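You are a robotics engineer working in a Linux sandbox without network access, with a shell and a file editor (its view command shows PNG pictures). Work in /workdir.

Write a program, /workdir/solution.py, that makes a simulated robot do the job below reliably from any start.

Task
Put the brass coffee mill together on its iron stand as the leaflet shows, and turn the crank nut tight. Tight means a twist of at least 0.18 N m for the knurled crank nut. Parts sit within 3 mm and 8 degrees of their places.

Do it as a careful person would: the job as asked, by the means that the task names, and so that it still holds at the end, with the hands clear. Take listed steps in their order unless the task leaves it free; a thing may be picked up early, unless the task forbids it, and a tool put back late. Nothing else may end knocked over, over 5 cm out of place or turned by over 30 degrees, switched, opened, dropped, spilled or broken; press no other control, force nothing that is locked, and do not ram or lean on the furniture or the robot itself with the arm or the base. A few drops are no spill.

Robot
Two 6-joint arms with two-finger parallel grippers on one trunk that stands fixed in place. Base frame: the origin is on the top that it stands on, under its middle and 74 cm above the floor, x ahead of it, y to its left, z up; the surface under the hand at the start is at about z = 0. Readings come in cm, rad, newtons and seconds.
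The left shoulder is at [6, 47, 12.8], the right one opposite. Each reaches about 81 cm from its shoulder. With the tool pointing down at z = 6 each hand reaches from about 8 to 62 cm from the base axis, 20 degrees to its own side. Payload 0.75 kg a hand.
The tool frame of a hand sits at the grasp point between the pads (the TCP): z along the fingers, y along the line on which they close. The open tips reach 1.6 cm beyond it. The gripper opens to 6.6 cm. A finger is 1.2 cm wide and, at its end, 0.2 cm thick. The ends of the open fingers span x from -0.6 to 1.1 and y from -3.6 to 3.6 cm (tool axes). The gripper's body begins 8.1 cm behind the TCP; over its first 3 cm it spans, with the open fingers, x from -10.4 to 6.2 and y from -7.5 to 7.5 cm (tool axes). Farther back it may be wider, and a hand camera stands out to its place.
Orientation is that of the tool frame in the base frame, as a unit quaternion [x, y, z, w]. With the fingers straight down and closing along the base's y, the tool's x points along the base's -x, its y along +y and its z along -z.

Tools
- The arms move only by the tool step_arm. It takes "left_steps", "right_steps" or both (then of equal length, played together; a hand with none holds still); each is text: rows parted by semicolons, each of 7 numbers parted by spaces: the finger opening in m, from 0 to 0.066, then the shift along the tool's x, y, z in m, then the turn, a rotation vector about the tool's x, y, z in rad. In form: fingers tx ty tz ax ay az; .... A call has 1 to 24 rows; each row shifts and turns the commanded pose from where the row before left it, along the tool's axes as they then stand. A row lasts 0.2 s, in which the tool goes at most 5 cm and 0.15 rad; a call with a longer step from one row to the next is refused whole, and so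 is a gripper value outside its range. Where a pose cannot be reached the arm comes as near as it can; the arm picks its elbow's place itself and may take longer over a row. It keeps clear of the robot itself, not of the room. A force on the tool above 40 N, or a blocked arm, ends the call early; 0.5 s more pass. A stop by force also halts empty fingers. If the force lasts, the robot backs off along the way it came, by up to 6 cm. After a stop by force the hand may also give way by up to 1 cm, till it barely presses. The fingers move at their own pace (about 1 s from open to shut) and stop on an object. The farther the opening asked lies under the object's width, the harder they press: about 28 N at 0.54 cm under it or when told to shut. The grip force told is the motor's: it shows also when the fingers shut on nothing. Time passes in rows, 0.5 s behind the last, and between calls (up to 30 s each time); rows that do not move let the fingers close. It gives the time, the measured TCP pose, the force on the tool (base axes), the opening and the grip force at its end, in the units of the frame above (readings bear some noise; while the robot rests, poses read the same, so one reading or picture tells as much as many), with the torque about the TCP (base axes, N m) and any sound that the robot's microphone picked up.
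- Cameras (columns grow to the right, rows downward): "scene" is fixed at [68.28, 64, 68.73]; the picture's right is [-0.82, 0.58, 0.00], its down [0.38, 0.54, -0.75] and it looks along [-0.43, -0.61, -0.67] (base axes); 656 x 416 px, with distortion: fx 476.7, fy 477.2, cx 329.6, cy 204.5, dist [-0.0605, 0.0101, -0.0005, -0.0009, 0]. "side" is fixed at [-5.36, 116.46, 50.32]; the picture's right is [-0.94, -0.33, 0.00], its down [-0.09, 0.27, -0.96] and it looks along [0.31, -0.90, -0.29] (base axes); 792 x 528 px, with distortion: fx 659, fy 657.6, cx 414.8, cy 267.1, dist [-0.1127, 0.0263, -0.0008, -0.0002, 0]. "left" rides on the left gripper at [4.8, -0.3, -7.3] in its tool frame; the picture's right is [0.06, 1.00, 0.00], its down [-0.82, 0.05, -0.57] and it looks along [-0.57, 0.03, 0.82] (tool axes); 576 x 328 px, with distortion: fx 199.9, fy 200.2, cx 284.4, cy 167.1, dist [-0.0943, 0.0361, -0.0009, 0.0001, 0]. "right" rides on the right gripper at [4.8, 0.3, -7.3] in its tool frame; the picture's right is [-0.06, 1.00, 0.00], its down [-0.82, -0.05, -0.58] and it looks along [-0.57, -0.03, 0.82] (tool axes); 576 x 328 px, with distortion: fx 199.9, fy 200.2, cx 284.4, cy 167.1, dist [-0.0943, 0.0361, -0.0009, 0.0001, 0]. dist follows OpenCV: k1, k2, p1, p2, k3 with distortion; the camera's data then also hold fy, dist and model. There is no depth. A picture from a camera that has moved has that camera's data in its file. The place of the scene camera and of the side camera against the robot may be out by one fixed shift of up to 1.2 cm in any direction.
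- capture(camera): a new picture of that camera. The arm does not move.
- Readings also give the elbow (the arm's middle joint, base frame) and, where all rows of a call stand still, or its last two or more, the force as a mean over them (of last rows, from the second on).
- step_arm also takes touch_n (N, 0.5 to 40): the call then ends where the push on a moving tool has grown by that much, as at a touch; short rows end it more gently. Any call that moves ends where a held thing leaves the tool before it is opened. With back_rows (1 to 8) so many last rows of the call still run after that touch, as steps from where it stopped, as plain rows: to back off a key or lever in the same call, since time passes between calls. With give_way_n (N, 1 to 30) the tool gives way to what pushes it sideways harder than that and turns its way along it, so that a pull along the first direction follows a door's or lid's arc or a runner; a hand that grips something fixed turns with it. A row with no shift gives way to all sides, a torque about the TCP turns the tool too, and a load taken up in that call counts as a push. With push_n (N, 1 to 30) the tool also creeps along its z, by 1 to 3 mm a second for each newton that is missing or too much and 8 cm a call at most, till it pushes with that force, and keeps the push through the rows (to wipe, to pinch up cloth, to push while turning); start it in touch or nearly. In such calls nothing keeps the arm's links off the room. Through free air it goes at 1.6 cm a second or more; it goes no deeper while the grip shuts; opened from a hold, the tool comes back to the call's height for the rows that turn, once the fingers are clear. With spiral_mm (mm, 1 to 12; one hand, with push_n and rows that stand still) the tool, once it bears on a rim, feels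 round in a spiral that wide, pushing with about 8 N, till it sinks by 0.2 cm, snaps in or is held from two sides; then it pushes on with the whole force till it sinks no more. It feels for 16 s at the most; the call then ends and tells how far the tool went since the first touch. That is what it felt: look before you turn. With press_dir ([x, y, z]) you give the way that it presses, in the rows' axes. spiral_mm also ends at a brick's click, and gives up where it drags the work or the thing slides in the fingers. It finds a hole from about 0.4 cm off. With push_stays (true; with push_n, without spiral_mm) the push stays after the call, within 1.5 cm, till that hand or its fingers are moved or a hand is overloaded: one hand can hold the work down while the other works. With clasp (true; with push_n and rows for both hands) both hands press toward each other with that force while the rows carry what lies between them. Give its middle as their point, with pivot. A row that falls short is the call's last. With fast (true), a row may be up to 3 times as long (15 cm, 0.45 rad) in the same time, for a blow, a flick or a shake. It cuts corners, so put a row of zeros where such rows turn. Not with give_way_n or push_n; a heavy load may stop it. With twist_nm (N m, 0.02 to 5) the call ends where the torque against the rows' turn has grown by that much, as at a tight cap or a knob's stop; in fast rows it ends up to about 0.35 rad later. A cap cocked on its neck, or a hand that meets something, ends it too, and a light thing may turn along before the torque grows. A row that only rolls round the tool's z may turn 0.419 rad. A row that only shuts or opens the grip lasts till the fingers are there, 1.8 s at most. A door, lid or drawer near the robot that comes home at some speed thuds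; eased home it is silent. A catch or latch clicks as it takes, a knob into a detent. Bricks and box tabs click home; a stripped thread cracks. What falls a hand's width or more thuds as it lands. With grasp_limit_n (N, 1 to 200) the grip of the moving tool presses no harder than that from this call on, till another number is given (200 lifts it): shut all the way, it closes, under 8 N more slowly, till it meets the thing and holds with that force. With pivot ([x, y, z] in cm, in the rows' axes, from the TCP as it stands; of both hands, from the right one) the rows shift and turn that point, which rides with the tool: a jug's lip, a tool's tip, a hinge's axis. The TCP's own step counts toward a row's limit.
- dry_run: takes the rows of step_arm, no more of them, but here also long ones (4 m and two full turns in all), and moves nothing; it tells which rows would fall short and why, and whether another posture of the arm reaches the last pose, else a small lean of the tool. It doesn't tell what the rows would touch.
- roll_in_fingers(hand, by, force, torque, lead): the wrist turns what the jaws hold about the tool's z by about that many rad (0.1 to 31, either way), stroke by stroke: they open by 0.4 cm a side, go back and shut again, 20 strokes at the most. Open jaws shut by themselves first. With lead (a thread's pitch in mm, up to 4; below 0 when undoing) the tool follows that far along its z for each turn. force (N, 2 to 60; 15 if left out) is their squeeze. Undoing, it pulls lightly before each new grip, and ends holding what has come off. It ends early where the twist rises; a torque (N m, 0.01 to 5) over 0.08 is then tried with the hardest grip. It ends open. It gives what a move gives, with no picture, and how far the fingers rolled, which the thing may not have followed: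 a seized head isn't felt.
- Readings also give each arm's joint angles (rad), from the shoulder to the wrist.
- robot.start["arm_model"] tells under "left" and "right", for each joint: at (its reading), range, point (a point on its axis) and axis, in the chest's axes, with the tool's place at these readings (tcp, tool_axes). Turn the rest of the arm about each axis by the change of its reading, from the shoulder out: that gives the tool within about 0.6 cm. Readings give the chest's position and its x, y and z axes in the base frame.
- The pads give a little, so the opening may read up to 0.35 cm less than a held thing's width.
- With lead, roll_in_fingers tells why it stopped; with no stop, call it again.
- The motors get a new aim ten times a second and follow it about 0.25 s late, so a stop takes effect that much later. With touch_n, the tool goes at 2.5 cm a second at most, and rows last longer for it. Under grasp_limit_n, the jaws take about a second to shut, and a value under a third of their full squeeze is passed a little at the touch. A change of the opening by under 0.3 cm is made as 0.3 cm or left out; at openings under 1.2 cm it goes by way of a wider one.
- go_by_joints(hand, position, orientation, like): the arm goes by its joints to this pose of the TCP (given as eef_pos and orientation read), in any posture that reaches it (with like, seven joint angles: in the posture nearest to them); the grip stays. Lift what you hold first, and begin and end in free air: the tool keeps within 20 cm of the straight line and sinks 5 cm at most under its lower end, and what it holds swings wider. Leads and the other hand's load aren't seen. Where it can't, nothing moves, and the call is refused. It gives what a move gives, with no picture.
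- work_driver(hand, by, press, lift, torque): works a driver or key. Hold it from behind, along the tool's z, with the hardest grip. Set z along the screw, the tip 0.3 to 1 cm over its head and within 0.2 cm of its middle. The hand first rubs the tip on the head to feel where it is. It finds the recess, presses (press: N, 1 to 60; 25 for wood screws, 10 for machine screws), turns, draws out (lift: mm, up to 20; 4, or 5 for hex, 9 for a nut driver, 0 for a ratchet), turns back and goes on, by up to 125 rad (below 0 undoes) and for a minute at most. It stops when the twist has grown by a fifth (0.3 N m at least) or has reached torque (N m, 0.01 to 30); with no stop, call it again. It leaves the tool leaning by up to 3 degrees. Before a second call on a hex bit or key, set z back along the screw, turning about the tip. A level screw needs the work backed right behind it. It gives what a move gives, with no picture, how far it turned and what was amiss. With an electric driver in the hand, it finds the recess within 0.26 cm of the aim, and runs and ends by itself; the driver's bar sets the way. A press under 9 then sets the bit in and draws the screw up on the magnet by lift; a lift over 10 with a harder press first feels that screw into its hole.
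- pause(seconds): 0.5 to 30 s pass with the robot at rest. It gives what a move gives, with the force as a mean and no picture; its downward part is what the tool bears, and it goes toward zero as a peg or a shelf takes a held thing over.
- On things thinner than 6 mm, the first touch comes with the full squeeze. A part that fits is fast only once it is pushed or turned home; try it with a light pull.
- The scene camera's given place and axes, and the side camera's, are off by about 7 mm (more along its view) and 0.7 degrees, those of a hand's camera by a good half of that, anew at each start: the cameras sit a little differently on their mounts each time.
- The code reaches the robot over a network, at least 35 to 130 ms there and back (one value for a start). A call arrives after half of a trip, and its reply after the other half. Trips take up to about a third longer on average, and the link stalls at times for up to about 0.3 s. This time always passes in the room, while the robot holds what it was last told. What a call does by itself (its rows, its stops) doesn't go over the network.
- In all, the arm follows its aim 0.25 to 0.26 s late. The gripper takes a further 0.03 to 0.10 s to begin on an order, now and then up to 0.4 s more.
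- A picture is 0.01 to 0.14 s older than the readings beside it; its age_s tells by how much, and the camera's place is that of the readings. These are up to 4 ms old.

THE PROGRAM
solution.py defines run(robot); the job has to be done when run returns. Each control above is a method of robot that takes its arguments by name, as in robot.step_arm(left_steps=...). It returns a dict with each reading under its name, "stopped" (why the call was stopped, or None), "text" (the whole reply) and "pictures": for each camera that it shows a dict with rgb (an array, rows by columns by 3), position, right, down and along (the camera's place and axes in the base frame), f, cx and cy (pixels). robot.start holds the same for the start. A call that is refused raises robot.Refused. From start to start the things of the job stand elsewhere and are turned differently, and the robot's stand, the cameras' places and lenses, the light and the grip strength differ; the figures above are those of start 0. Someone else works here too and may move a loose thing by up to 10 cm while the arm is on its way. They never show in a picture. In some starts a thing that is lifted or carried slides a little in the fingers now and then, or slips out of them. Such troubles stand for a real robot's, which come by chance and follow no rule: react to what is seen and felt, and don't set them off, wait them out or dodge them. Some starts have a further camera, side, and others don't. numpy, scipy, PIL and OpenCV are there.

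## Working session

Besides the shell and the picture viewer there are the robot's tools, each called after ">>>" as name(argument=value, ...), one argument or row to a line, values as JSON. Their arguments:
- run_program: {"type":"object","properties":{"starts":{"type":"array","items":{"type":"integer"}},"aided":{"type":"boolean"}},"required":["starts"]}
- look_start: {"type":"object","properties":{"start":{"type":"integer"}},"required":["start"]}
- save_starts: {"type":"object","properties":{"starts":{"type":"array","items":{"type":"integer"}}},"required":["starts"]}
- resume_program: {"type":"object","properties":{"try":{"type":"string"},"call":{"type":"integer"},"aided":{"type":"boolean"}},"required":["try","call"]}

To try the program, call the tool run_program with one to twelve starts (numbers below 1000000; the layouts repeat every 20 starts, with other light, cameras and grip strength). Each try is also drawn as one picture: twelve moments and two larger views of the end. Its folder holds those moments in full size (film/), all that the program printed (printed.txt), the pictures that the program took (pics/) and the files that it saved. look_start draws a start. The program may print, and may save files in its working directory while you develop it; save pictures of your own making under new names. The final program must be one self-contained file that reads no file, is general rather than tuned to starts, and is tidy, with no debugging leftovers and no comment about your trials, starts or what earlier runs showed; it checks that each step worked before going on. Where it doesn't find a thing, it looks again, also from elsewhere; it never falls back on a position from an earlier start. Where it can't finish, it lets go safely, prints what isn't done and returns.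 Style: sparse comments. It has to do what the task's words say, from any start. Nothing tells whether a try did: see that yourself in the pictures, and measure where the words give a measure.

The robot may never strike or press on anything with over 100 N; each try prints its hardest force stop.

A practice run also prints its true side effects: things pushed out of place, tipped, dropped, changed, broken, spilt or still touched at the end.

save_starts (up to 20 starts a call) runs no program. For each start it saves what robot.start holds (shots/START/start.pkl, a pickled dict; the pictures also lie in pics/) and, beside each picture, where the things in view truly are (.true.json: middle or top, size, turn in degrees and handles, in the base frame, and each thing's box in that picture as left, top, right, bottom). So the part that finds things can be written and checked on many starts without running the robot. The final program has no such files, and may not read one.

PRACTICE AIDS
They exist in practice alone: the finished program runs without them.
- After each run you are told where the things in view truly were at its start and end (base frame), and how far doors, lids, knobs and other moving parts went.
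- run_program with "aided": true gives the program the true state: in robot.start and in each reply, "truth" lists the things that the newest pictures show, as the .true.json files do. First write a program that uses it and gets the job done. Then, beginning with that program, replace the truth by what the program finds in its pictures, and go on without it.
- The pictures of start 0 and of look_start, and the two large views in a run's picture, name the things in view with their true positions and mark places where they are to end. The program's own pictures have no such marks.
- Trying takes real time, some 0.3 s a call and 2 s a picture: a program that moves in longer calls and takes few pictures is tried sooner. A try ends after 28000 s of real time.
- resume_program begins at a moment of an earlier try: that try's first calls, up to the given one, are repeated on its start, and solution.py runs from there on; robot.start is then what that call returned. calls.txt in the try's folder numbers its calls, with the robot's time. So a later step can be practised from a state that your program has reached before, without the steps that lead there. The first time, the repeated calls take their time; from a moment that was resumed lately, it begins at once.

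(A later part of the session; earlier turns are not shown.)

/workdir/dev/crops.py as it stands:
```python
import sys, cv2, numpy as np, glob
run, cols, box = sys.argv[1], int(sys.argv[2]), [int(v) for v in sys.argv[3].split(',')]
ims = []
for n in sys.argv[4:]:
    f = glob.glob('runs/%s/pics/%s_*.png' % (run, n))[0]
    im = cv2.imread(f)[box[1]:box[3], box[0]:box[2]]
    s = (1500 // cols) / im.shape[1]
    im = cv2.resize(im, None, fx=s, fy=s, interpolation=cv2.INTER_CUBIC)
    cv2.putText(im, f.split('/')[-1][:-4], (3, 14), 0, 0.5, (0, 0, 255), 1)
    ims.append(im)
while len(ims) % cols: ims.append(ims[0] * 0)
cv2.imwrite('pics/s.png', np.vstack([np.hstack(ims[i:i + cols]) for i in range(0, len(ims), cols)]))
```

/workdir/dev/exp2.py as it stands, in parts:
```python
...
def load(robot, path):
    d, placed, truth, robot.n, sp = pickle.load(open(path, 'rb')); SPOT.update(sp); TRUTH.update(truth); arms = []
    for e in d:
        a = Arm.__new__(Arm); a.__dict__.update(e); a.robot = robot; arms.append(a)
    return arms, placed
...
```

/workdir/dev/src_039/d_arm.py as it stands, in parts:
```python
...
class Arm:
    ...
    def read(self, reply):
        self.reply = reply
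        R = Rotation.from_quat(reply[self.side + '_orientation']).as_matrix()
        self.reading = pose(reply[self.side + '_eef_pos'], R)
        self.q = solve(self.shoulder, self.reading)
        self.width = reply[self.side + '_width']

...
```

>>> run_program(
  starts=[110,111,112,113,114,115,116,117,118,119],
  aided=false,
)

```text
start 110: the program ran to its end; ended at 921 s after 852 calls; force stops 0; side effects: none; picture: runs/039_start110/film.png
truly, at the start (base frame, cm): iron mill stand middle [24.0, -8.0, 3.0], turned -90.0 degrees; brass grounds cup middle [20.8, 5.3, 3.6], turned -76.0 degrees; brass burr housing middle [19.0, 15.0, 2.5], turned -90.0 degrees; steel burr spindle middle [34.0, -21.0, 8.4], turned -90.0 degrees; steel ring burr middle [11.1, -9.6, 2.1], turned 102.0 degrees; engraved hopper barrel middle [30.7, 4.6, 4.7], turned 134.0 degrees; spoked spindle bearing middle [39.7, 18.6, 2.6], turned -36.0 degrees; domed mill cover middle [19.0, -31.0, 2.1], turned -90.0 degrees; brass mill crank middle [27.1, -21.1, 2.9], turned -42.0 degrees; knurled crank nut middle [24.8, -29.3, 2.1], turned 93.0 degrees; white prep board middle [27.0, -8.0, 1.3], turned -90.0 degrees; coffee mill leaflet middle [53.1, -9.4, 13.3], turned -89.0 degrees
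truly, at the end (base frame, cm): iron mill stand middle [24.0, -8.0, 3.0], turned -90.0 degrees; brass grounds cup middle [24.1, -8.0, 5.0], turned -98.0 degrees; brass burr housing middle [24.2, -8.0, 7.9], turned -98.0 degrees; steel burr spindle middle [24.1, -8.0, 13.6], turned 147.0 degrees; steel ring burr middle [24.2, -8.0, 9.4], turned -174.0 degrees; engraved hopper barrel middle [24.1, -7.9, 12.7], turned 115.0 degrees; spoked spindle bearing middle [24.2, -8.0, 17.0], turned -86.0 degrees; domed mill cover middle [24.2, -8.0, 17.4], turned -61.0 degrees; brass mill crank middle [20.8, -6.7, 20.2], turned 158.0 degrees; knurled crank nut middle [24.1, -8.0, 20.5], turned 133.0 degrees; oblong dish middle [26.0, -51.0, 1.0], turned -90.0 degrees; olive soap middle [34.0, -51.0, 1.4], turned -90.0 degrees; white prep board middle [27.0, -8.0, 1.3], turned -90.0 degrees; checked napkin middle [52.3, -50.9, 2.9], its own corners [[54.6, -51.9, 0.1], [50.4, -63.5, 0.1], [56.9, -53.1, 0.8], [51.5, -37.6, 0.1]], 17% lying open
The mill is put together and its nut is tight.

start 111: the program ran to its end; ended at 946 s after 927 calls; force stops 0; side effects: none; picture: runs/039_start111/film.png
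truly, at the start (base frame, cm): iron mill stand middle [17.3, 2.3, 3.0], turned 12.0 degrees; brass grounds cup middle [14.0, 15.0, 3.6], turned -90.0 degrees; brass burr housing middle [14.0, 25.0, 2.5], turned -90.0 degrees; steel burr spindle middle [29.0, -11.0, 8.4], turned -90.0 degrees; steel ring burr middle [5.5, 10.2, 1.9], turned -29.0 degrees; engraved hopper barrel middle [21.7, 17.0, 4.7], turned 36.0 degrees; spoked spindle bearing middle [24.2, 33.0, 2.2], turned -16.0 degrees; domed mill cover middle [37.8, -24.5, 1.8], turned -64.0 degrees; brass mill crank middle [20.1, -10.0, 2.9], turned 3.0 degrees; knurled crank nut middle [31.6, 7.7, 2.1], turned 16.0 degrees; checked napkin middle [47.3, -40.9, 2.9], its own corners [[49.7, -41.9, 0.1], [45.4, -53.5, 0.1], [51.9, -43.1, 0.8], [46.5, -27.6, 0.1]], 17% lying open; olive soap middle [29.0, -41.0, 1.4], turned -90.0 degrees; oblong dish middle [21.0, -41.0, 1.0], turned -90.0 degrees
truly, at the end (base frame, cm): iron mill stand middle [17.3, 2.3, 3.0], turned 12.0 degrees; brass grounds cup middle [17.3, 2.4, 5.0], turned -66.0 degrees; brass burr housing middle [17.3, 2.4, 7.9], turned -107.0 degrees; steel burr spindle middle [17.3, 2.4, 13.6], turned 52.0 degrees; steel ring burr middle [17.3, 2.5, 9.4], turned 42.0 degrees; engraved hopper barrel middle [17.3, 2.5, 12.7], turned 12.0 degrees; spoked spindle bearing middle [17.3, 2.5, 17.0], turned -176.0 degrees; domed mill cover middle [17.2, 2.5, 17.5], turned -50.0 degrees; brass mill crank middle [15.4, -0.6, 20.2], turned -122.0 degrees; knurled crank nut middle [17.3, 2.4, 20.5], turned -34.0 degrees; oblong dish middle [21.0, -41.0, 1.0], turned -90.0 degrees; olive soap middle [29.0, -41.0, 1.4], turned -90.0 degrees; checked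 napkin middle [47.3, -40.9, 2.9], its own corners [[49.7, -41.9, 0.1], [45.4, -53.5, 0.1], [51.9, -43.1, 0.8], [46.5, -27.6, 0.1]], 17% lying open; white prep board middle [22.0, 2.0, 1.3], turned -90.0 degrees
The mill is put together and its nut is tight.

start 112: the program ran to its end; ended at 854 s after 830 calls; force stops 0; side effects: none; picture: runs/039_start112/film.png
truly, at the start (base frame, cm): iron mill stand middle [24.0, -3.0, 3.0], turned -90.0 degrees; brass grounds cup middle [12.4, 11.3, 3.6], turned -123.0 degrees; brass burr housing middle [19.0, 20.0, 2.5], turned -90.0 degrees; steel burr spindle middle [34.0, -16.0, 8.4], turned -90.0 degrees; steel ring burr middle [13.8, -8.9, 2.4], turned 26.0 degrees; engraved hopper barrel middle [27.9, 12.3, 4.7], turned 109.0 degrees; spoked spindle bearing middle [36.1, 19.6, 2.6], turned 92.0 degrees; domed mill cover middle [23.4, -14.7, 2.1], turned 97.0 degrees; brass mill crank middle [29.4, -25.3, 2.9], turned 67.0 degrees; knurled crank nut middle [35.9, -23.2, 2.1], turned 154.0 degrees; white prep board middle [27.0, -3.0, 1.3], turned -90.0 degrees; coffee mill leaflet middle [52.8, -3.0, 13.3], turned -90.0 degrees; olive soap middle [34.0, -46.0, 1.4], turned -90.0 degrees; oblong dish middle [26.0, -46.0, 1.0], turned -90.0 degrees; checked napkin middle [52.3, -45.9, 2.9], its own corners [[54.6, -46.9, 0.1], [50.4, -58.5, 0.1], [56.9, -48.1, 0.8], [51.5, -32.6, 0.1]], 17% lying open
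truly, at the end (base frame, cm): iron mill stand middle [24.0, -3.0, 3.0], turned -90.0 degrees; brass grounds cup middle [24.1, -3.0, 5.0], turned -134.0 degrees; brass burr housing middle [24.1, -2.9, 7.9], turned -116.0 degrees; steel burr spindle middle [24.0, -2.9, 13.7], turned 77.0 degrees; steel ring burr middle [24.1, -2.9, 9.4], turned 54.0 degrees; engraved hopper barrel middle [24.0, -2.9, 12.7], turned 113.0 degrees; spoked spindle bearing middle [24.0, -2.9, 17.0], turned 65.0 degrees; domed mill cover middle [24.0, -2.9, 17.5], turned 125.0 degrees; brass mill crank middle [20.4, -2.8, 20.2], turned 178.0 degrees; knurled crank nut middle [24.0, -2.9, 20.5], turned 115.0 degrees; oblong dish middle [26.0, -46.0, 1.0], turned -90.0 degrees; olive soap middle [34.0, -46.0, 1.4], turned -90.0 degrees; checked napkin middle [52.3, -45.9, 2.9], its own corners [[54.6, -46.9, 0.1], [50.4, -58.5, 0.1], [56.9, -48.1, 0.8], [51.5, -32.6, 0.1]], 17% lying open; white prep board middle [27.0, -3.0, 1.3], turned -90.0 degrees
The mill is put together and its nut is tight.

start 113: the program ran to its end; ended at 1263 s after 1270 calls; force stops 0; side effects: none; picture: runs/039_start113/film.png
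truly, at the start (base frame, cm): iron mill stand middle [34.0, -8.0, 3.0], turned -90.0 degrees; brass grounds cup middle [34.1, 5.9, 3.6], turned -36.0 degrees; brass burr housing middle [29.0, 15.0, 2.5], turned -90.0 degrees; steel burr spindle middle [44.0, -21.0, 8.4], turned -90.0 degrees; steel ring burr middle [20.6, -11.8, 1.9], turned 29.0 degrees; engraved hopper barrel middle [42.8, 6.5, 4.7], turned 178.0 degrees; spoked spindle bearing middle [47.3, 18.4, 2.6], turned -123.0 degrees; domed mill cover middle [31.2, -21.0, 2.1], turned -16.0 degrees; brass mill crank middle [42.6, -28.1, 2.9], turned -55.0 degrees; knurled crank nut middle [46.1, -0.9, 2.1], turned 168.0 degrees; white prep board middle [37.0, -8.0, 1.3], turned -90.0 degrees; coffee mill leaflet middle [62.8, -8.0, 13.3], turned -90.0 degrees; oblong dish middle [36.0, -51.0, 1.0], turned -90.0 degrees; olive soap middle [44.0, -51.0, 1.4], turned -90.0 degrees
truly, at the end (base frame, cm): iron mill stand middle [34.0, -8.0, 3.0], turned -90.0 degrees; brass grounds cup middle [34.1, -8.1, 5.0], turned -21.0 degrees; brass burr housing middle [34.1, -8.2, 7.9], turned -110.0 degrees; steel burr spindle middle [34.0, -8.2, 13.6], turned 143.0 degrees; steel ring burr middle [34.1, -8.2, 9.4], turned -57.0 degrees; engraved hopper barrel middle [34.0, -8.2, 12.7], turned -151.0 degrees; spoked spindle bearing middle [34.1, -8.2, 17.0], turned 171.0 degrees; domed mill cover middle [34.0, -8.3, 17.4], turned -13.0 degrees; brass mill crank middle [30.8, -6.7, 20.2], turned 155.0 degrees; knurled crank nut middle [34.0, -8.2, 20.5], turned 172.0 degrees; oblong dish middle [36.0, -51.0, 1.0], turned -90.0 degrees; olive soap middle [44.0, -51.0, 1.4], turned -90.0 degrees; white prep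 board middle [37.0, -8.0, 1.3], turned -90.0 degrees
Setback: the spindle does not go on
Setback: the spindle does not go on
The mill is put together and its nut is tight.

start 114: the program ran to its end; ended at 870 s after 783 calls; force stops 0; side effects: none; picture: runs/039_start114/film.png
truly, at the start (base frame, cm): iron mill stand middle [19.0, -8.9, 3.0], turned 170.0 degrees; brass grounds cup middle [14.1, 12.0, 3.6], turned -139.0 degrees; brass burr housing middle [14.0, 20.0, 2.5], turned -90.0 degrees; steel burr spindle middle [29.0, -16.0, 8.4], turned -90.0 degrees; steel ring burr middle [4.6, -8.9, 1.2], turned 97.0 degrees; engraved hopper barrel middle [31.8, -6.2, 4.7], turned -89.0 degrees; spoked spindle bearing middle [25.7, 29.9, 1.4], turned -122.0 degrees; domed mill cover middle [35.0, -31.4, 2.1], turned 122.0 degrees; brass mill crank middle [18.9, -22.0, 2.9], turned -17.0 degrees; knurled crank nut middle [27.8, 5.6, 2.1], turned -99.0 degrees; coffee mill leaflet middle [47.8, -3.0, 13.3], turned -90.0 degrees; white prep board middle [22.0, -3.0, 1.3], turned -90.0 degrees; olive soap middle [29.0, -46.0, 1.4], turned -90.0 degrees; checked napkin middle [47.3, -45.9, 2.9], its own corners [[49.6, -46.9, 0.1], [45.4, -58.5, 0.1], [51.9, -48.1, 0.8], [46.5, -32.6, 0.1]], 17% lying open; oblong dish middle [21.0, -46.0, 1.0], turned -90.0 degrees
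truly, at the end (base frame, cm): iron mill stand middle [19.0, -8.9, 3.0], turned 170.0 degrees; brass grounds cup middle [19.0, -8.9, 5.0], turned -156.0 degrees; brass burr housing middle [19.1, -9.0, 7.9], turned -71.0 degrees; steel burr spindle middle [19.0, -9.0, 13.7], turned 132.0 degrees; steel ring burr middle [19.0, -9.0, 9.4], turned 50.0 degrees; engraved hopper barrel middle [19.0, -9.0, 12.7], turned -87.0 degrees; spoked spindle bearing middle [19.0, -9.0, 17.0], turned -100.0 degrees; domed mill cover middle [19.0, -9.0, 17.5], turned 169.0 degrees; brass mill crank middle [16.1, -6.8, 20.2], turned 143.0 degrees; knurled crank nut middle [19.0, -8.9, 20.5], turned -99.0 degrees; oblong dish middle [21.0, -46.0, 1.0], turned -90.0 degrees; olive soap middle [29.0, -46.0, 1.4], turned -90.0 degrees; checked napkin middle [47.3, -45.9, 2.9], its own corners [[49.6, -46.9, 0.1], [45.4, -58.5, 0.1], [51.9, -48.1, 0.8], [46.5, -32.6, 0.1]], 17% lying open; white prep board middle [22.0, -3.0, 1.3], turned -90.0 degrees
The mill is put together and its nut is tight.

start 115: the program ran to its end; ended at 942 s after 903 calls; force stops 0; side effects: none; picture: runs/039_start115/film.png
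truly, at the start (base frame, cm): iron mill stand middle [34.5, -5.3, 3.0], turned -165.0 degrees; brass grounds cup middle [36.4, 29.8, 3.6], turned 0.0 degrees; brass burr housing middle [29.0, 25.0, 2.5], turned -90.0 degrees; steel burr spindle middle [44.0, -11.0, 8.4], turned -90.0 degrees; steel ring burr middle [20.1, -3.2, 1.8], turned -153.0 degrees; engraved hopper barrel middle [37.1, 21.9, 4.7], turned -176.0 degrees; spoked spindle bearing middle [46.2, 26.4, 2.6], turned 45.0 degrees; domed mill cover middle [33.4, -21.3, 2.1], turned -55.0 degrees; brass mill crank middle [50.2, -18.9, 2.9], turned 94.0 degrees; knurled crank nut middle [35.5, 12.1, 2.1], turned -24.0 degrees; white prep board middle [37.0, 2.0, 1.3], turned -90.0 degrees; coffee mill leaflet middle [63.3, 6.4, 13.3], turned -90.0 degrees; oblong dish middle [36.0, -41.0, 1.0], turned -90.0 degrees; olive soap middle [44.0, -41.0, 1.4], turned -90.0 degrees
truly, at the end (base frame, cm): iron mill stand middle [34.5, -5.3, 3.0], turned -165.0 degrees; brass grounds cup middle [34.5, -5.4, 5.0], turned -10.0 degrees; brass burr housing middle [34.5, -5.4, 7.9], turned -107.0 degrees; steel burr spindle middle [34.5, -5.4, 13.7], turned 56.0 degrees; steel ring burr middle [34.4, -5.4, 9.4], turned -101.0 degrees; engraved hopper barrel middle [34.4, -5.4, 12.7], turned -167.0 degrees; spoked spindle bearing middle [34.4, -5.4, 17.0], turned 34.0 degrees; domed mill cover middle [34.4, -5.4, 17.5], turned -51.0 degrees; brass mill crank middle [31.1, -4.0, 20.2], turned 158.0 degrees; knurled crank nut middle [34.4, -5.4, 20.5], turned -82.0 degrees; oblong dish middle [36.0, -41.0, 1.0], turned -90.0 degrees; olive soap middle [44.0, -41.0, 1.4], turned -90.0 degrees
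The mill is put together and its nut is tight.

start 116: the program ran to its end; ended at 866 s after 835 calls; force stops 0; side effects: none; picture: runs/039_start116/film.png
truly, at the start (base frame, cm): iron mill stand middle [21.3, -6.2, 3.0], turned -10.0 degrees; brass grounds cup middle [15.4, 6.5, 3.6], turned -40.0 degrees; brass burr housing middle [20.9, 18.9, 2.5], turned 5.0 degrees; steel burr spindle middle [34.0, -21.0, 8.4], turned -90.0 degrees; steel ring burr middle [19.0, -21.0, 2.4], turned -90.0 degrees; engraved hopper barrel middle [34.2, -4.2, 4.7], turned -69.0 degrees; spoked spindle bearing middle [32.3, 21.3, 2.6], turned -78.0 degrees; domed mill cover middle [43.1, -33.4, 1.7], turned 76.0 degrees; brass mill crank middle [24.6, -23.1, 2.9], turned -96.0 degrees; knurled crank nut middle [30.7, 7.7, 2.1], turned 88.0 degrees; white prep board middle [27.0, -8.0, 1.3], turned -90.0 degrees; coffee mill leaflet middle [52.8, -8.0, 13.3], turned -90.0 degrees; olive soap middle [34.0, -51.0, 1.4], turned -90.0 degrees; oblong dish middle [26.0, -51.0, 1.0], turned -90.0 degrees
truly, at the end (base frame, cm): iron mill stand middle [21.3, -6.2, 3.0], turned -10.0 degrees; brass grounds cup middle [21.4, -6.2, 5.0], turned -33.0 degrees; brass burr housing middle [21.5, -6.3, 7.9], turned -4.0 degrees; steel burr spindle middle [21.5, -6.3, 13.6], turned 146.0 degrees; steel ring burr middle [21.6, -6.2, 9.4], turned -37.0 degrees; engraved hopper barrel middle [21.5, -6.3, 12.7], turned -68.0 degrees; spoked spindle bearing middle [21.5, -6.3, 17.0], turned -113.0 degrees; domed mill cover middle [21.5, -6.4, 17.5], turned 112.0 degrees; brass mill crank middle [18.1, -4.9, 20.2], turned 158.0 degrees; knurled crank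 nut middle [21.4, -6.3, 20.5], turned 133.0 degrees; oblong dish middle [26.0, -51.0, 1.0], turned -90.0 degrees; olive soap middle [34.0, -51.0, 1.4], turned -90.0 degrees; white prep board middle [27.0, -8.0, 1.3], turned -90.0 degrees; checked napkin middle [52.3, -50.9, 2.9], its own corners [[54.6, -51.9, 0.1], [50.4, -63.5, 0.1], [56.9, -53.1, 0.8], [51.5, -37.6, 0.1]], 17% lying open
Setback: the housing is not where it was
Setback: the spindle is not on its seat
The mill is put together and its nut is tight.

start 117: the program ran to its end; ended at 972 s after 899 calls; force stops 0; side effects: none; picture: runs/039_start117/film.png
truly, at the start (base frame, cm): iron mill stand middle [29.0, 2.0, 3.0], turned -90.0 degrees; brass grounds cup middle [32.5, 31.2, 3.6], turned -180.0 degrees; brass burr housing middle [24.0, 25.0, 2.5], turned -90.0 degrees; steel burr spindle middle [39.0, -11.0, 8.4], turned -90.0 degrees; steel ring burr middle [18.0, -2.2, 2.4], turned -150.0 degrees; engraved hopper barrel middle [40.2, 11.1, 4.7], turned -54.0 degrees; spoked spindle bearing middle [44.6, 28.1, 2.6], turned 111.0 degrees; domed mill cover middle [26.7, -21.1, 2.1], turned 139.0 degrees; brass mill crank middle [43.0, 1.4, 2.9], turned 61.0 degrees; knurled crank nut middle [45.6, -10.2, 2.1], turned -177.0 degrees; white prep board middle [32.0, 2.0, 1.3], turned -90.0 degrees; coffee mill leaflet middle [58.1, -0.1, 13.3], turned -90.0 degrees; olive soap middle [39.0, -41.0, 1.4], turned -90.0 degrees; oblong dish middle [31.0, -41.0, 1.0], turned -90.0 degrees
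truly, at the end (base frame, cm): iron mill stand middle [29.0, 2.0, 3.0], turned -90.0 degrees; brass grounds cup middle [29.1, 2.0, 5.0], turned 146.0 degrees; brass burr housing middle [29.1, 1.9, 7.9], turned -122.0 degrees; steel burr spindle middle [29.0, 1.9, 13.7], turned 45.0 degrees; steel ring burr middle [29.0, 2.0, 9.4], turned -155.0 degrees; engraved hopper barrel middle [29.0, 2.0, 12.7], turned -79.0 degrees; spoked spindle bearing middle [29.0, 1.9, 17.0], turned 71.0 degrees; domed mill cover middle [29.0, 1.9, 17.4], turned 142.0 degrees; brass mill crank middle [27.0, -1.2, 20.2], turned -124.0 degrees; knurled crank nut middle [29.0, 1.8, 20.5], turned -168.0 degrees; oblong dish middle [31.0, -41.0, 1.0], turned -90.0 degrees; olive soap middle [39.0, -41.0, 1.4], turned -90.0 degrees; checked napkin middle [57.3, -40.9, 2.9], its own corners [[59.6, -41.9, 0.1], [55.4, -53.5, 0.1], [61.9, -43.1, 0.8], [56.5, -27.6, 0.1]], 17% lying open; white prep board middle [32.0, 2.0, 1.3], turned -90.0 degrees
The mill is put together and its nut is tight.

start 118: the program ran to its end; ended at 888 s after 864 calls; force stops 0; side effects: none; picture: runs/039_start118/film.png
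truly, at the start (base frame, cm): iron mill stand middle [29.0, -3.0, 3.0], turned -90.0 degrees; brass grounds cup middle [15.7, 7.9, 3.2], turned -59.0 degrees; brass burr housing middle [24.0, 20.0, 2.5], turned -90.0 degrees; steel burr spindle middle [39.0, -16.0, 8.4], turned -90.0 degrees; steel ring burr middle [17.2, -8.1, 2.4], turned 26.0 degrees; engraved hopper barrel middle [33.8, 11.1, 4.7], turned 169.0 degrees; spoked spindle bearing middle [40.9, 25.2, 2.6], turned 78.0 degrees; domed mill cover middle [28.8, -25.1, 2.1], turned 78.0 degrees; brass mill crank middle [38.3, -23.5, 2.9], turned 137.0 degrees; knurled crank nut middle [41.2, -0.9, 2.1], turned 115.0 degrees; white prep board middle [32.0, -3.0, 1.3], turned -90.0 degrees; coffee mill leaflet middle [57.8, -3.0, 13.3], turned -90.0 degrees; olive soap middle [39.0, -46.0, 1.4], turned -90.0 degrees; oblong dish middle [31.0, -46.0, 1.0], turned -90.0 degrees
truly, at the end (base frame, cm): iron mill stand middle [29.0, -3.0, 3.0], turned -90.0 degrees; brass grounds cup middle [29.0, -3.0, 5.0], turned 0.0 degrees; brass burr housing middle [29.1, -3.1, 7.9], turned -122.0 degrees; steel burr spindle middle [29.0, -3.1, 13.7], turned -107.0 degrees; steel ring burr middle [29.0, -3.1, 9.4], turned 24.0 degrees; engraved hopper barrel middle [29.0, -3.1, 12.7], turned 161.0 degrees; spoked spindle bearing middle [28.9, -3.1, 17.0], turned 49.0 degrees; domed mill cover middle [29.0, -3.1, 17.4], turned 100.0 degrees; brass mill crank middle [25.3, -2.7, 20.2], turned 174.0 degrees; knurled crank nut middle [28.9, -3.1, 20.5], turned -160.0 degrees; oblong dish middle [31.0, -46.0, 1.0], turned -90.0 degrees; olive soap middle [39.0, -46.0, 1.4], turned -90.0 degrees; white prep board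 middle [32.0, -3.0, 1.3], turned -90.0 degrees; checked napkin middle [57.3, -45.9, 2.9], its own corners [[59.6, -46.9, 0.1], [55.4, -58.5, 0.1], [61.9, -48.1, 0.8], [56.5, -32.6, 0.1]], 17% lying open
Setback: the nut is not where it was
The mill is put together and its nut is tight.

start 119: the program ran to its end; ended at 829 s after 776 calls; force stops 0; side effects: none; picture: runs/039_start119/film.png
truly, at the start (base frame, cm): iron mill stand middle [28.2, 5.0, 3.0], turned 169.0 degrees; brass grounds cup middle [15.4, 23.4, 3.1], turned 31.0 degrees; brass burr housing middle [26.0, 39.0, 1.9], turned 91.0 degrees; steel burr spindle middle [39.0, -6.0, 8.4], turned -90.0 degrees; steel ring burr middle [15.8, 4.5, 2.0], turned -47.0 degrees; engraved hopper barrel middle [41.0, 4.4, 4.7], turned 98.0 degrees; spoked spindle bearing middle [41.9, 39.3, 1.7], turned 87.0 degrees; domed mill cover middle [48.1, -20.3, 1.7], turned 156.0 degrees; brass mill crank middle [32.4, -10.1, 2.9], turned -177.0 degrees; knurled crank nut middle [43.0, 18.7, 2.1], turned 143.0 degrees; olive soap middle [39.0, -36.0, 1.4], turned -90.0 degrees; oblong dish middle [31.0, -36.0, 1.0], turned -90.0 degrees; checked napkin middle [57.3, -35.9, 2.9], its own corners [[59.7, -36.9, 0.1], [55.4, -48.5, 0.1], [61.9, -38.1, 0.8], [56.5, -22.6, 0.1]], 17% lying open
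truly, at the end (base frame, cm): iron mill stand middle [28.2, 5.0, 3.0], turned 169.0 degrees; brass grounds cup middle [28.3, 5.0, 5.0], turned 104.0 degrees; brass burr housing middle [28.2, 5.1, 7.9], turned -44.0 degrees; steel burr spindle middle [28.2, 5.0, 13.6], turned -150.0 degrees; steel ring burr middle [28.2, 5.1, 9.4], turned -96.0 degrees; engraved hopper barrel middle [28.3, 5.1, 12.7], turned 94.0 degrees; spoked spindle bearing middle [28.3, 5.0, 17.0], turned -7.0 degrees; domed mill cover middle [28.3, 5.0, 17.4], turned -162.0 degrees; brass mill crank middle [25.6, 2.6, 20.2], turned -138.0 degrees; knurled crank nut middle [28.2, 5.0, 20.5], turned -168.0 degrees; oblong dish middle [31.0, -36.0, 1.0], turned -90.0 degrees; olive soap middle [39.0, -36.0, 1.4], turned -90.0 degrees; white prep board middle [32.0, 7.0, 1.3], turned -90.0 degrees; checked napkin middle [57.3, -35.9, 2.9], its own corners [[59.7, -36.9, 0.1], [55.4, -48.5, 0.1], [61.9, -38.1, 0.8], [56.5, -22.6, 0.1]], 17% lying open
The mill is put together and its nut is tight.
```

```bash
cd /workdir && md5sum solution.py && for s in 113 116; do ls runs/039_start$s/pics | grep png | sed 's/.png//' | sort -n | awk -F_ '$1>140 && $1<640' | sed 's/_left/L/; s/_right/R/' | tr '\n' ' '; echo; done
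```

```text
a1f698082775b4164d1b3d79e6ce2eb2  solution.py
141R 143R 150R 152R 153L 155R 156L 159R 160L 162R 164L 192R 193L 206R 207L 208R 209L 212R 213L 228R 229L 230R 231L 234R 235L 245R 246L 247R 248L 251R 252L 278R 279L 280R 281L 285R 286L 289R 290L 323R 324L 325R 326L 328R 329L 332R 333L 336R 337L 358R 359L 360R 361L 365R 366L 377R 378L 379R 380L 382R 383L 385R 386L 397R 398L 399R 400L 402R 403L 416R 417L 418R 419L 423R 424L 433R 434L 435R 436L 439R 440L 452R 453L 454R 455L 457R 458L 469R 470L 471R 472L 477R 478L 498R 499L 500R 501L 506R 507L 522R 523L 525R 526L 529R 530L 550R 551L 555R 556L 563R 564L 567R 568L 570R 572R 578R 580R 581L 583R 584L 609R 610L 612R 613L 617R 618L 620R 621L 
143R 144L 147R 148L 151R 152L 155R 156L 177R 178L 188R 189L 192R 193L 198L 201L 206L 207L 208R 212L 213R 231L 232R 236L 237R 240R 242R 247R 249R 250L 252R 253L 302R 303L 306R 307L 322R 323L 326R 327L 330R 332R 339R 341R 342L 344R 345L 388R 389L 392R 393L 416R 417L 420R 421L 424L 427L 432L 434L 435R 437L 438R 442L 443R 471L 472R 476L 477R 480L 481R 498L 499R 502L 503R 506R 509R 513R 515R 516L 518R 519L 539R 540L 544R 545L 561R 562L 565R 566L 568R 571R 573R 575R 577R 583R 585R 586L 588R 589L 592R 593L 613R 614L 617R 618L 625R 626L 629R 630L 634L 636L 
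```

View /workdir/runs/039_start113/film.png

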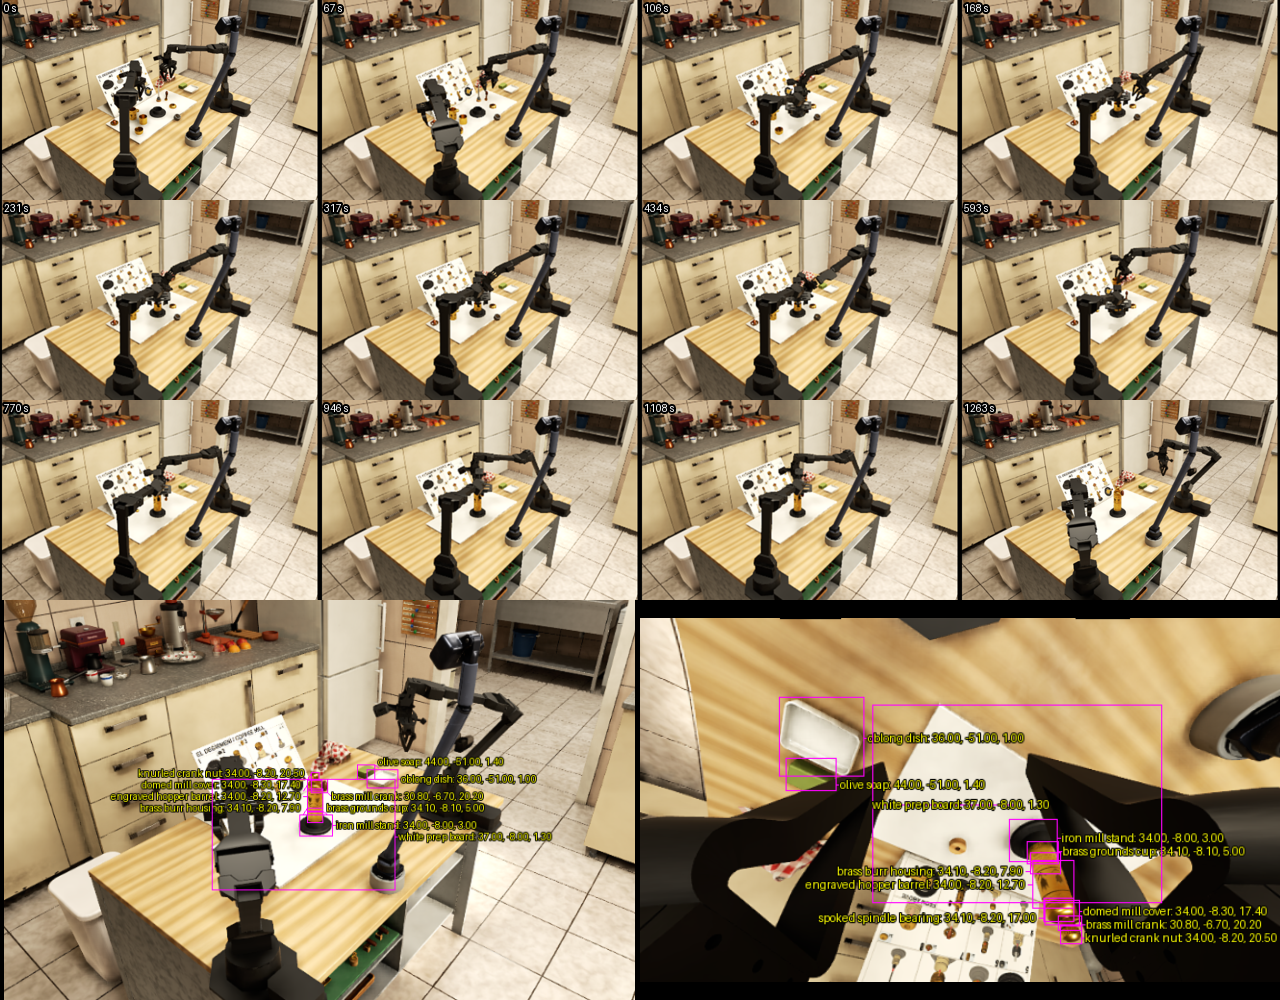

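```bash
cd /workdir && python3 dev/crops.py 039_start113 5 190,60,390,260 160 164 193 207 229 279 324 359 398 434 470 499 523 551 568
```

```text
(no output)
```

View /workdir/pics/s.png

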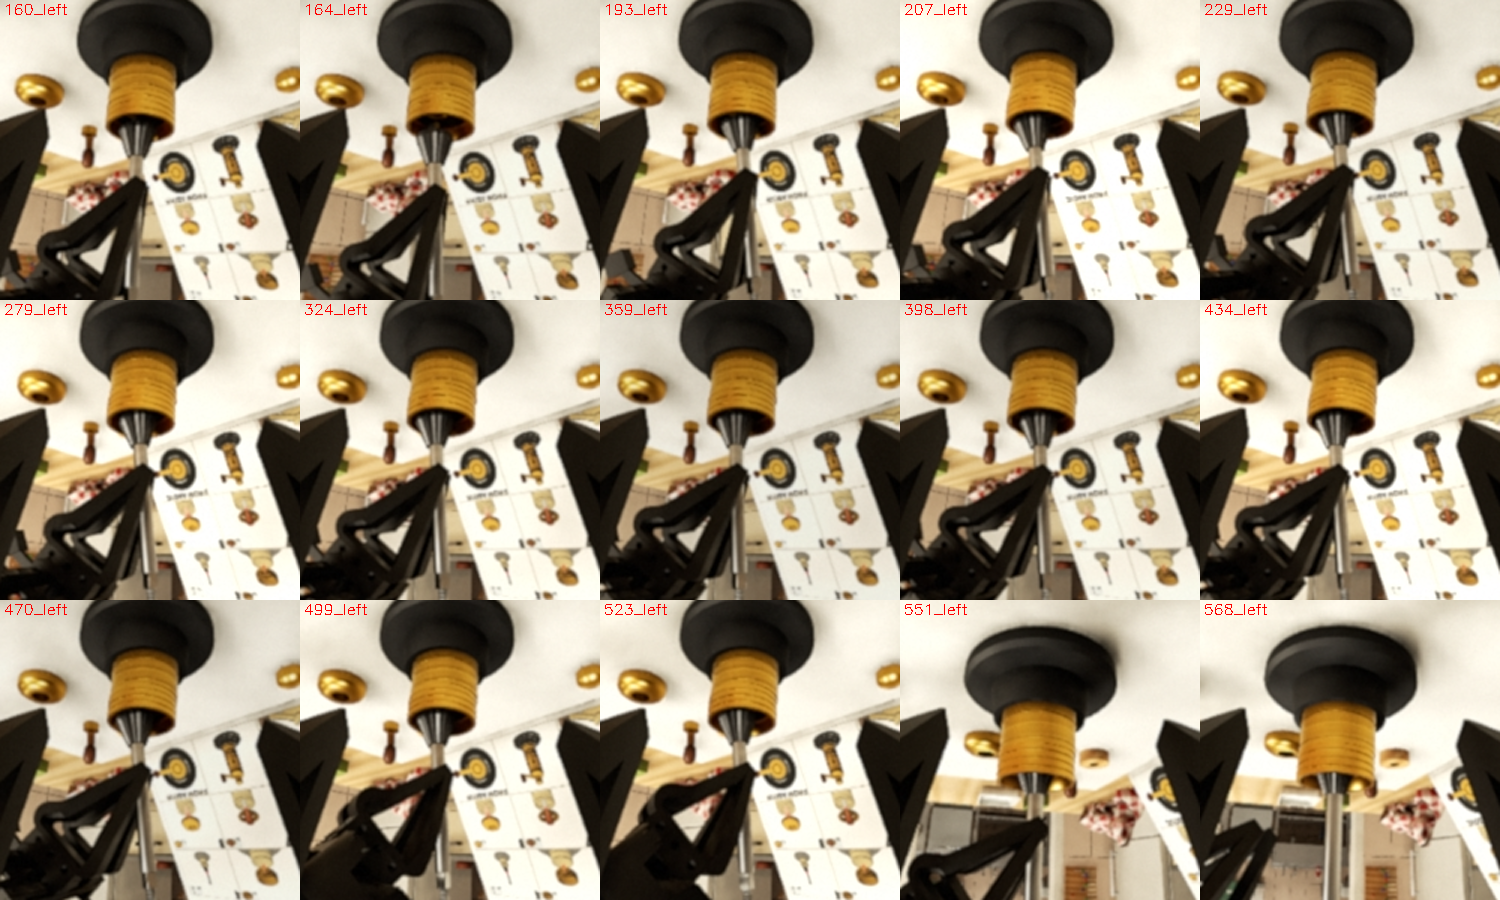

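```bash
cd /workdir && cat > dev/drift.py <<'EOF'
import pickle, glob, re, sys, numpy as np
for d in sorted(glob.glob('runs/038_*') + glob.glob('runs/034_*') if len(sys.argv) < 2 else glob.glob('runs/%s_*' % sys.argv[1])):
    import os
    txt = open(d + ('/notes.txt' if os.path.exists(d + '/notes.txt') else '/printed.txt')).read(); L = pickle.load(open(d + '/log.pkl', 'rb'))
    cps = {}
    for m in re.finditer(r'\[(\d+)\] CHECKPOINT (\w+)', txt): cps.setdefault(m.group(2), int(m.group(1)))
    sides = {m.group(1): m.group(2)[0] for m in re.finditer(r'\] grip (\w+) (\w+)', txt)}
    def at(n, names):
        t = [r for r in L if r['call'] <= n][-1]['truth']; s = np.array(t['stand']['centre'])
        return ' '.join('%d,%d' % tuple(np.round(10 * (np.array(t[k]['centre']) - s)[:2])) for k in names).ljust(6 * len(names))
    print(d[5:].ljust(13), str(L[-1]['truth']['stand']['centre'][:2]).ljust(13), sides['cup'] + sides['housing'] + sides['ring'] + sides['barrel'],
          '|c', at(cps['housing'], ['cup']), '|h', at(cps['spindle'], ['cup', 'housing']), '|r', at(cps['barrel'], ['cup', 'housing', 'ring']),
          '|n', at(cps['tighten'], ['cup', 'housing', 'ring', 'cover']), '|t', at(cps['check'] + 10, ['cup', 'housing', 'ring', 'cover']), '|e', at(9999, ['housing', 'ring', 'cover']))
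EOF
python3 dev/drift.py
```

```text
034_start20   [33.1, -0.6]  llrr |c 0,0    |h 0,0 -1,-1    |r 0,0 -1,1 -1,1      |n 0,0 0,1 -1,2 0,1         |t 0,-1 -1,-2 -2,-2 -2,-2   |e 1,-2 0,-1 -1,-1   
034_start22   [34.0, -8.0]  rlrr |c -1,0   |h -1,0 -2,1    |r -1,0 -1,1 -2,2     |n -1,0 -1,1 -2,2 -3,1      |t 0,0 0,1 0,2 -1,2         |e 1,-1 1,0 0,0      
034_start23   [29.0, -3.0]  rllr |c 0,0    |h 1,0 1,0      |r 1,1 1,1 2,0        |n 1,1 1,1 2,0 2,1          |t 1,-1 1,-1 1,-1 0,-2      |e 1,-1 1,0 1,-1     
034_start27   [34.0, -8.0]  llrr |c 0,-1   |h 0,-1 -1,-1   |r 0,0 0,0 0,0        |n 1,0 1,1 2,1 2,1          |t 0,-1 0,-2 1,-1 0,-2      |e 0,-2 1,-1 0,-2    
034_start30   [24.0, -8.0]  lrlr |c 0,-1   |h 0,-1 1,0     |r 0,-1 0,-1 -1,-1    |n 0,0 0,1 0,1 0,-1         |t 0,-1 0,-1 0,-1 -1,-2     |e 0,-1 0,-1 -1,-1   
034_start31   [17.3, 2.3]   rlll |c 0,1    |h 1,0 1,0      |r 0,1 0,1 1,1        |n 0,1 -1,1 0,1 1,3         |t 1,1 0,1 1,2 2,1          |e 0,1 1,2 2,1       
034_start33   [34.0, -8.0]  rlrr |c 0,0    |h 1,0 1,-1     |r 1,0 2,0 2,0        |n 1,0 2,0 3,0 4,-1         |t 0,-1 1,-2 0,-2 0,-3      |e 0,-1 0,0 0,-1     
034_start34   [19.0, -8.9]  rlrr |c 1,0    |h 1,1 2,0      |r 1,0 2,1 3,2        |n 1,1 2,1 3,1 2,0          |t 0,-1 1,-1 2,0 0,0        |e 1,-1 2,0 0,0      
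034_start36   [21.3, -6.2]  llrr |c -1,0   |h 0,-1 0,-1    |r 0,0 0,-1 1,0       |n 0,-1 0,-1 1,-1 0,-3      |t 0,-1 0,-2 0,-2 -1,-2     |e 0,-2 0,-2 0,-2    
034_start37   [29.0, 2.0]   llll |c -1,0   |h 0,-1 0,-1    |r 0,0 0,0 0,-1       |n 1,-1 1,-1 2,-2 3,-2      |t 1,0 1,1 1,2 1,2          |e 1,1 1,2 1,2       
034_start38   [29.0, -3.0]  lllr |c -1,0   |h 0,1 -1,1     |r 0,1 0,1 0,1        |n 0,0 -1,1 -1,0 -1,1       |t 0,-1 0,-2 -1,-1 -1,-2    |e 0,-2 -1,-1 0,0    
034_start39   [28.2, 5.0]   llrl |c 0,0    |h -1,0 0,-1    |r 0,-1 0,0 0,0       |n 0,-1 -1,0 -1,-1 -1,-2    |t 1,0 1,0 0,0 1,-1         |e 1,0 0,0 1,-1      
038_start100  [33.1, -0.6]  llrr |c -1,0   |h 0,-1 0,-1    |r 0,0 0,1 0,1        |n 0,0 -1,1 -1,1 -1,1       |t -1,-1 -1,-1 -1,-1 -2,-1  |e 0,-1 0,-1 0,-1    
038_start103  [29.0, -3.0]  rllr |c 0,0    |h 1,-1 1,-1    |r 1,-1 1,-1 1,-1     |n 1,0 2,0 3,0 4,2          |t 1,0 2,-1 3,0 2,0         |e 2,-1 3,0 2,0      
038_start104  [21.1, 1.2]   llrl |c 0,0    |h 0,0 0,-1     |r 1,0 2,0 2,0        |n -1,0 0,0 -1,1 -1,0       |t 0,1 1,0 1,1 2,0          |e 1,0 1,1 2,0       
038_start107  [34.0, -8.0]  llrr |c 1,0    |h 0,-1 1,-1    |r 1,0 2,0 2,1        |n 1,-1 2,0 3,0 4,1         |t 0,-1 1,-2 1,-1 1,-2      |e 1,-2 1,-1 1,-2    
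038_start2    [34.0, -8.0]  rlrr |c 1,0    |h 0,-1 0,-1    |r 1,0 1,0 2,0        |n 1,0 2,0 2,1 3,0          |t 0,-1 1,-1 1,-1 1,-2      |e 1,-1 1,-1 1,-2    
038_start31   [17.3, 2.3]   rlll |c 1,0    |h 1,0 0,-1     |r 1,-1 1,-1 2,-2     |n 1,0 1,0 2,0 1,1          |t 1,0 2,0 2,0 3,0          |e 1,0 2,0 2,0       
038_start38   [29.0, -3.0]  lllr |c 0,0    |h 0,0 0,0      |r 0,0 0,1 0,1        |n 1,1 1,1 1,2 -1,1         |t 0,-1 0,-2 0,-1 -2,-2     |e 0,-1 0,-1 -1,-1   
038_start9    [34.0, -3.0]  rlll |c 1,0    |h 0,-1 1,-1    |r -1,0 0,0 0,0       |n 0,-1 1,0 1,-1 3,-1       |t 0,-1 1,-1 0,-1 1,-2      |e 1,-1 1,-1 1,-1    
```

```bash
cd /workdir && cat > dev/offerr.py <<'EOF'
import glob, re, os, sys, numpy as np
np.set_printoptions(suppress=True, precision=1)
E=[]
for d in sorted(glob.glob('runs/038_*') + glob.glob('runs/034_*') if len(sys.argv) < 2 else glob.glob('runs/%s_*' % sys.argv[1])):
    txt = open(d + ('/notes.txt' if os.path.exists(d + '/notes.txt') else '/printed.txt')).read()
    out=[]
    for m in re.finditer(r"offsets (\{.*\}) \| (.*)", txt):
        v = eval(m.group(1)); t = {a: np.array(eval(b)) for a, b in re.findall(r'(\w+) (-?\d+,-?\d+)', m.group(2))}
        a = np.mean([v[n][:2] for n in ('barrel', 'bearing', 'cover', 'nut')], 0); b = np.mean([t[n] for n in ('bar', 'bea', 'cov', 'nut')], 0)
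        out.append('%s/%s' % (a, b)); E.append(a - b)
    print(d[5:].ljust(13), ' '.join(out))
E=np.array(E); print(E.mean(0), E.std(0), len(E))
EOF
python3 dev/offerr.py
```

```text
034_start20   [-1.7 -1.4]/[-2.  -1.8] [-0.9 -1.5]/[-0.5 -1.5] [-0.9 -1.1]/[-0.5 -1. ] [-0.9 -1.2]/[-0.5 -1. ]
034_start22   [-1.4  1.1]/[-0.8  2. ] [-0.5 -0.6]/[0.2 0.2]
034_start23   [-0.5 -1.7]/[ 0.8 -1.8] [ 0.  -1.3]/[ 1.  -1.2] [-0.1 -0.8]/[ 1.  -0.5]
034_start27   [-0.2 -0.6]/[ 0.  -1.2]
034_start30   [-1.1 -1. ]/[-1.  -1.2] [-1.1 -0.9]/[-0.8 -1. ] [-0.8 -0.7]/[-0.5 -0.5]
034_start31   [ 0.8 -0.4]/[1.2 1.2]
034_start33   [-1.3 -1.5]/[-0.8 -2.2] [-0.9 -1.1]/[-0.5 -1.5] [-0.7 -1.9]/[ 0.  -1.5] [-0.8 -0.5]/[-0.5 -0.2]
034_start34   [0.2 0.7]/[0.2 0.2]
034_start36   [-1.4 -0.6]/[-1.  -1.5] [-0.6 -0.8]/[ 0.  -1.2]
034_start37   [-0.3  0.9]/[1.  1.5]
034_start38   [-1.8 -1.9]/[-1.5 -2.2] [-1.1 -1.3]/[-0.5 -1. ] [-1.2 -1.1]/[-0.5 -0.8]
034_start39   [-0.4 -0.7]/[ 0.5 -0.8] [-0.4 -0.6]/[ 0.5 -0.2]
038_start100  [-1.7 -0.7]/[-2.  -0.8] [-0.4 -0.6]/[ 0.2 -0.2]
038_start103  [ 0.3 -0.3]/[ 1.5 -0.5]
038_start104  [ 0.8 -0.5]/[ 1.2 -0.2]
038_start107  [ 0.1 -1.2]/[ 0.8 -1.8]
038_start2    [ 0.1 -1. ]/[ 1.  -1.5]
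038_start31   [ 1.4 -0.8]/[ 2.2 -0.2] [ 1.2 -0.6]/[1.8 0. ]
038_start38   [-1.6 -2. ]/[-1.5 -1.2] [-1.   0.9]/[-1.  -0.8]
038_start9    [-0.7 -1. ]/[ 0.2 -1.8] [-0.1 -0.4]/[ 1.  -0.8]
[-0.6  0. ] [0.4 0.6] 39
```

```bash
cd /workdir && python3 dev/crops.py 039_start113 4 200,50,370,220 155 159 162 192 323 433 529 550 156 164 193 530
```

```text
(no output)
```

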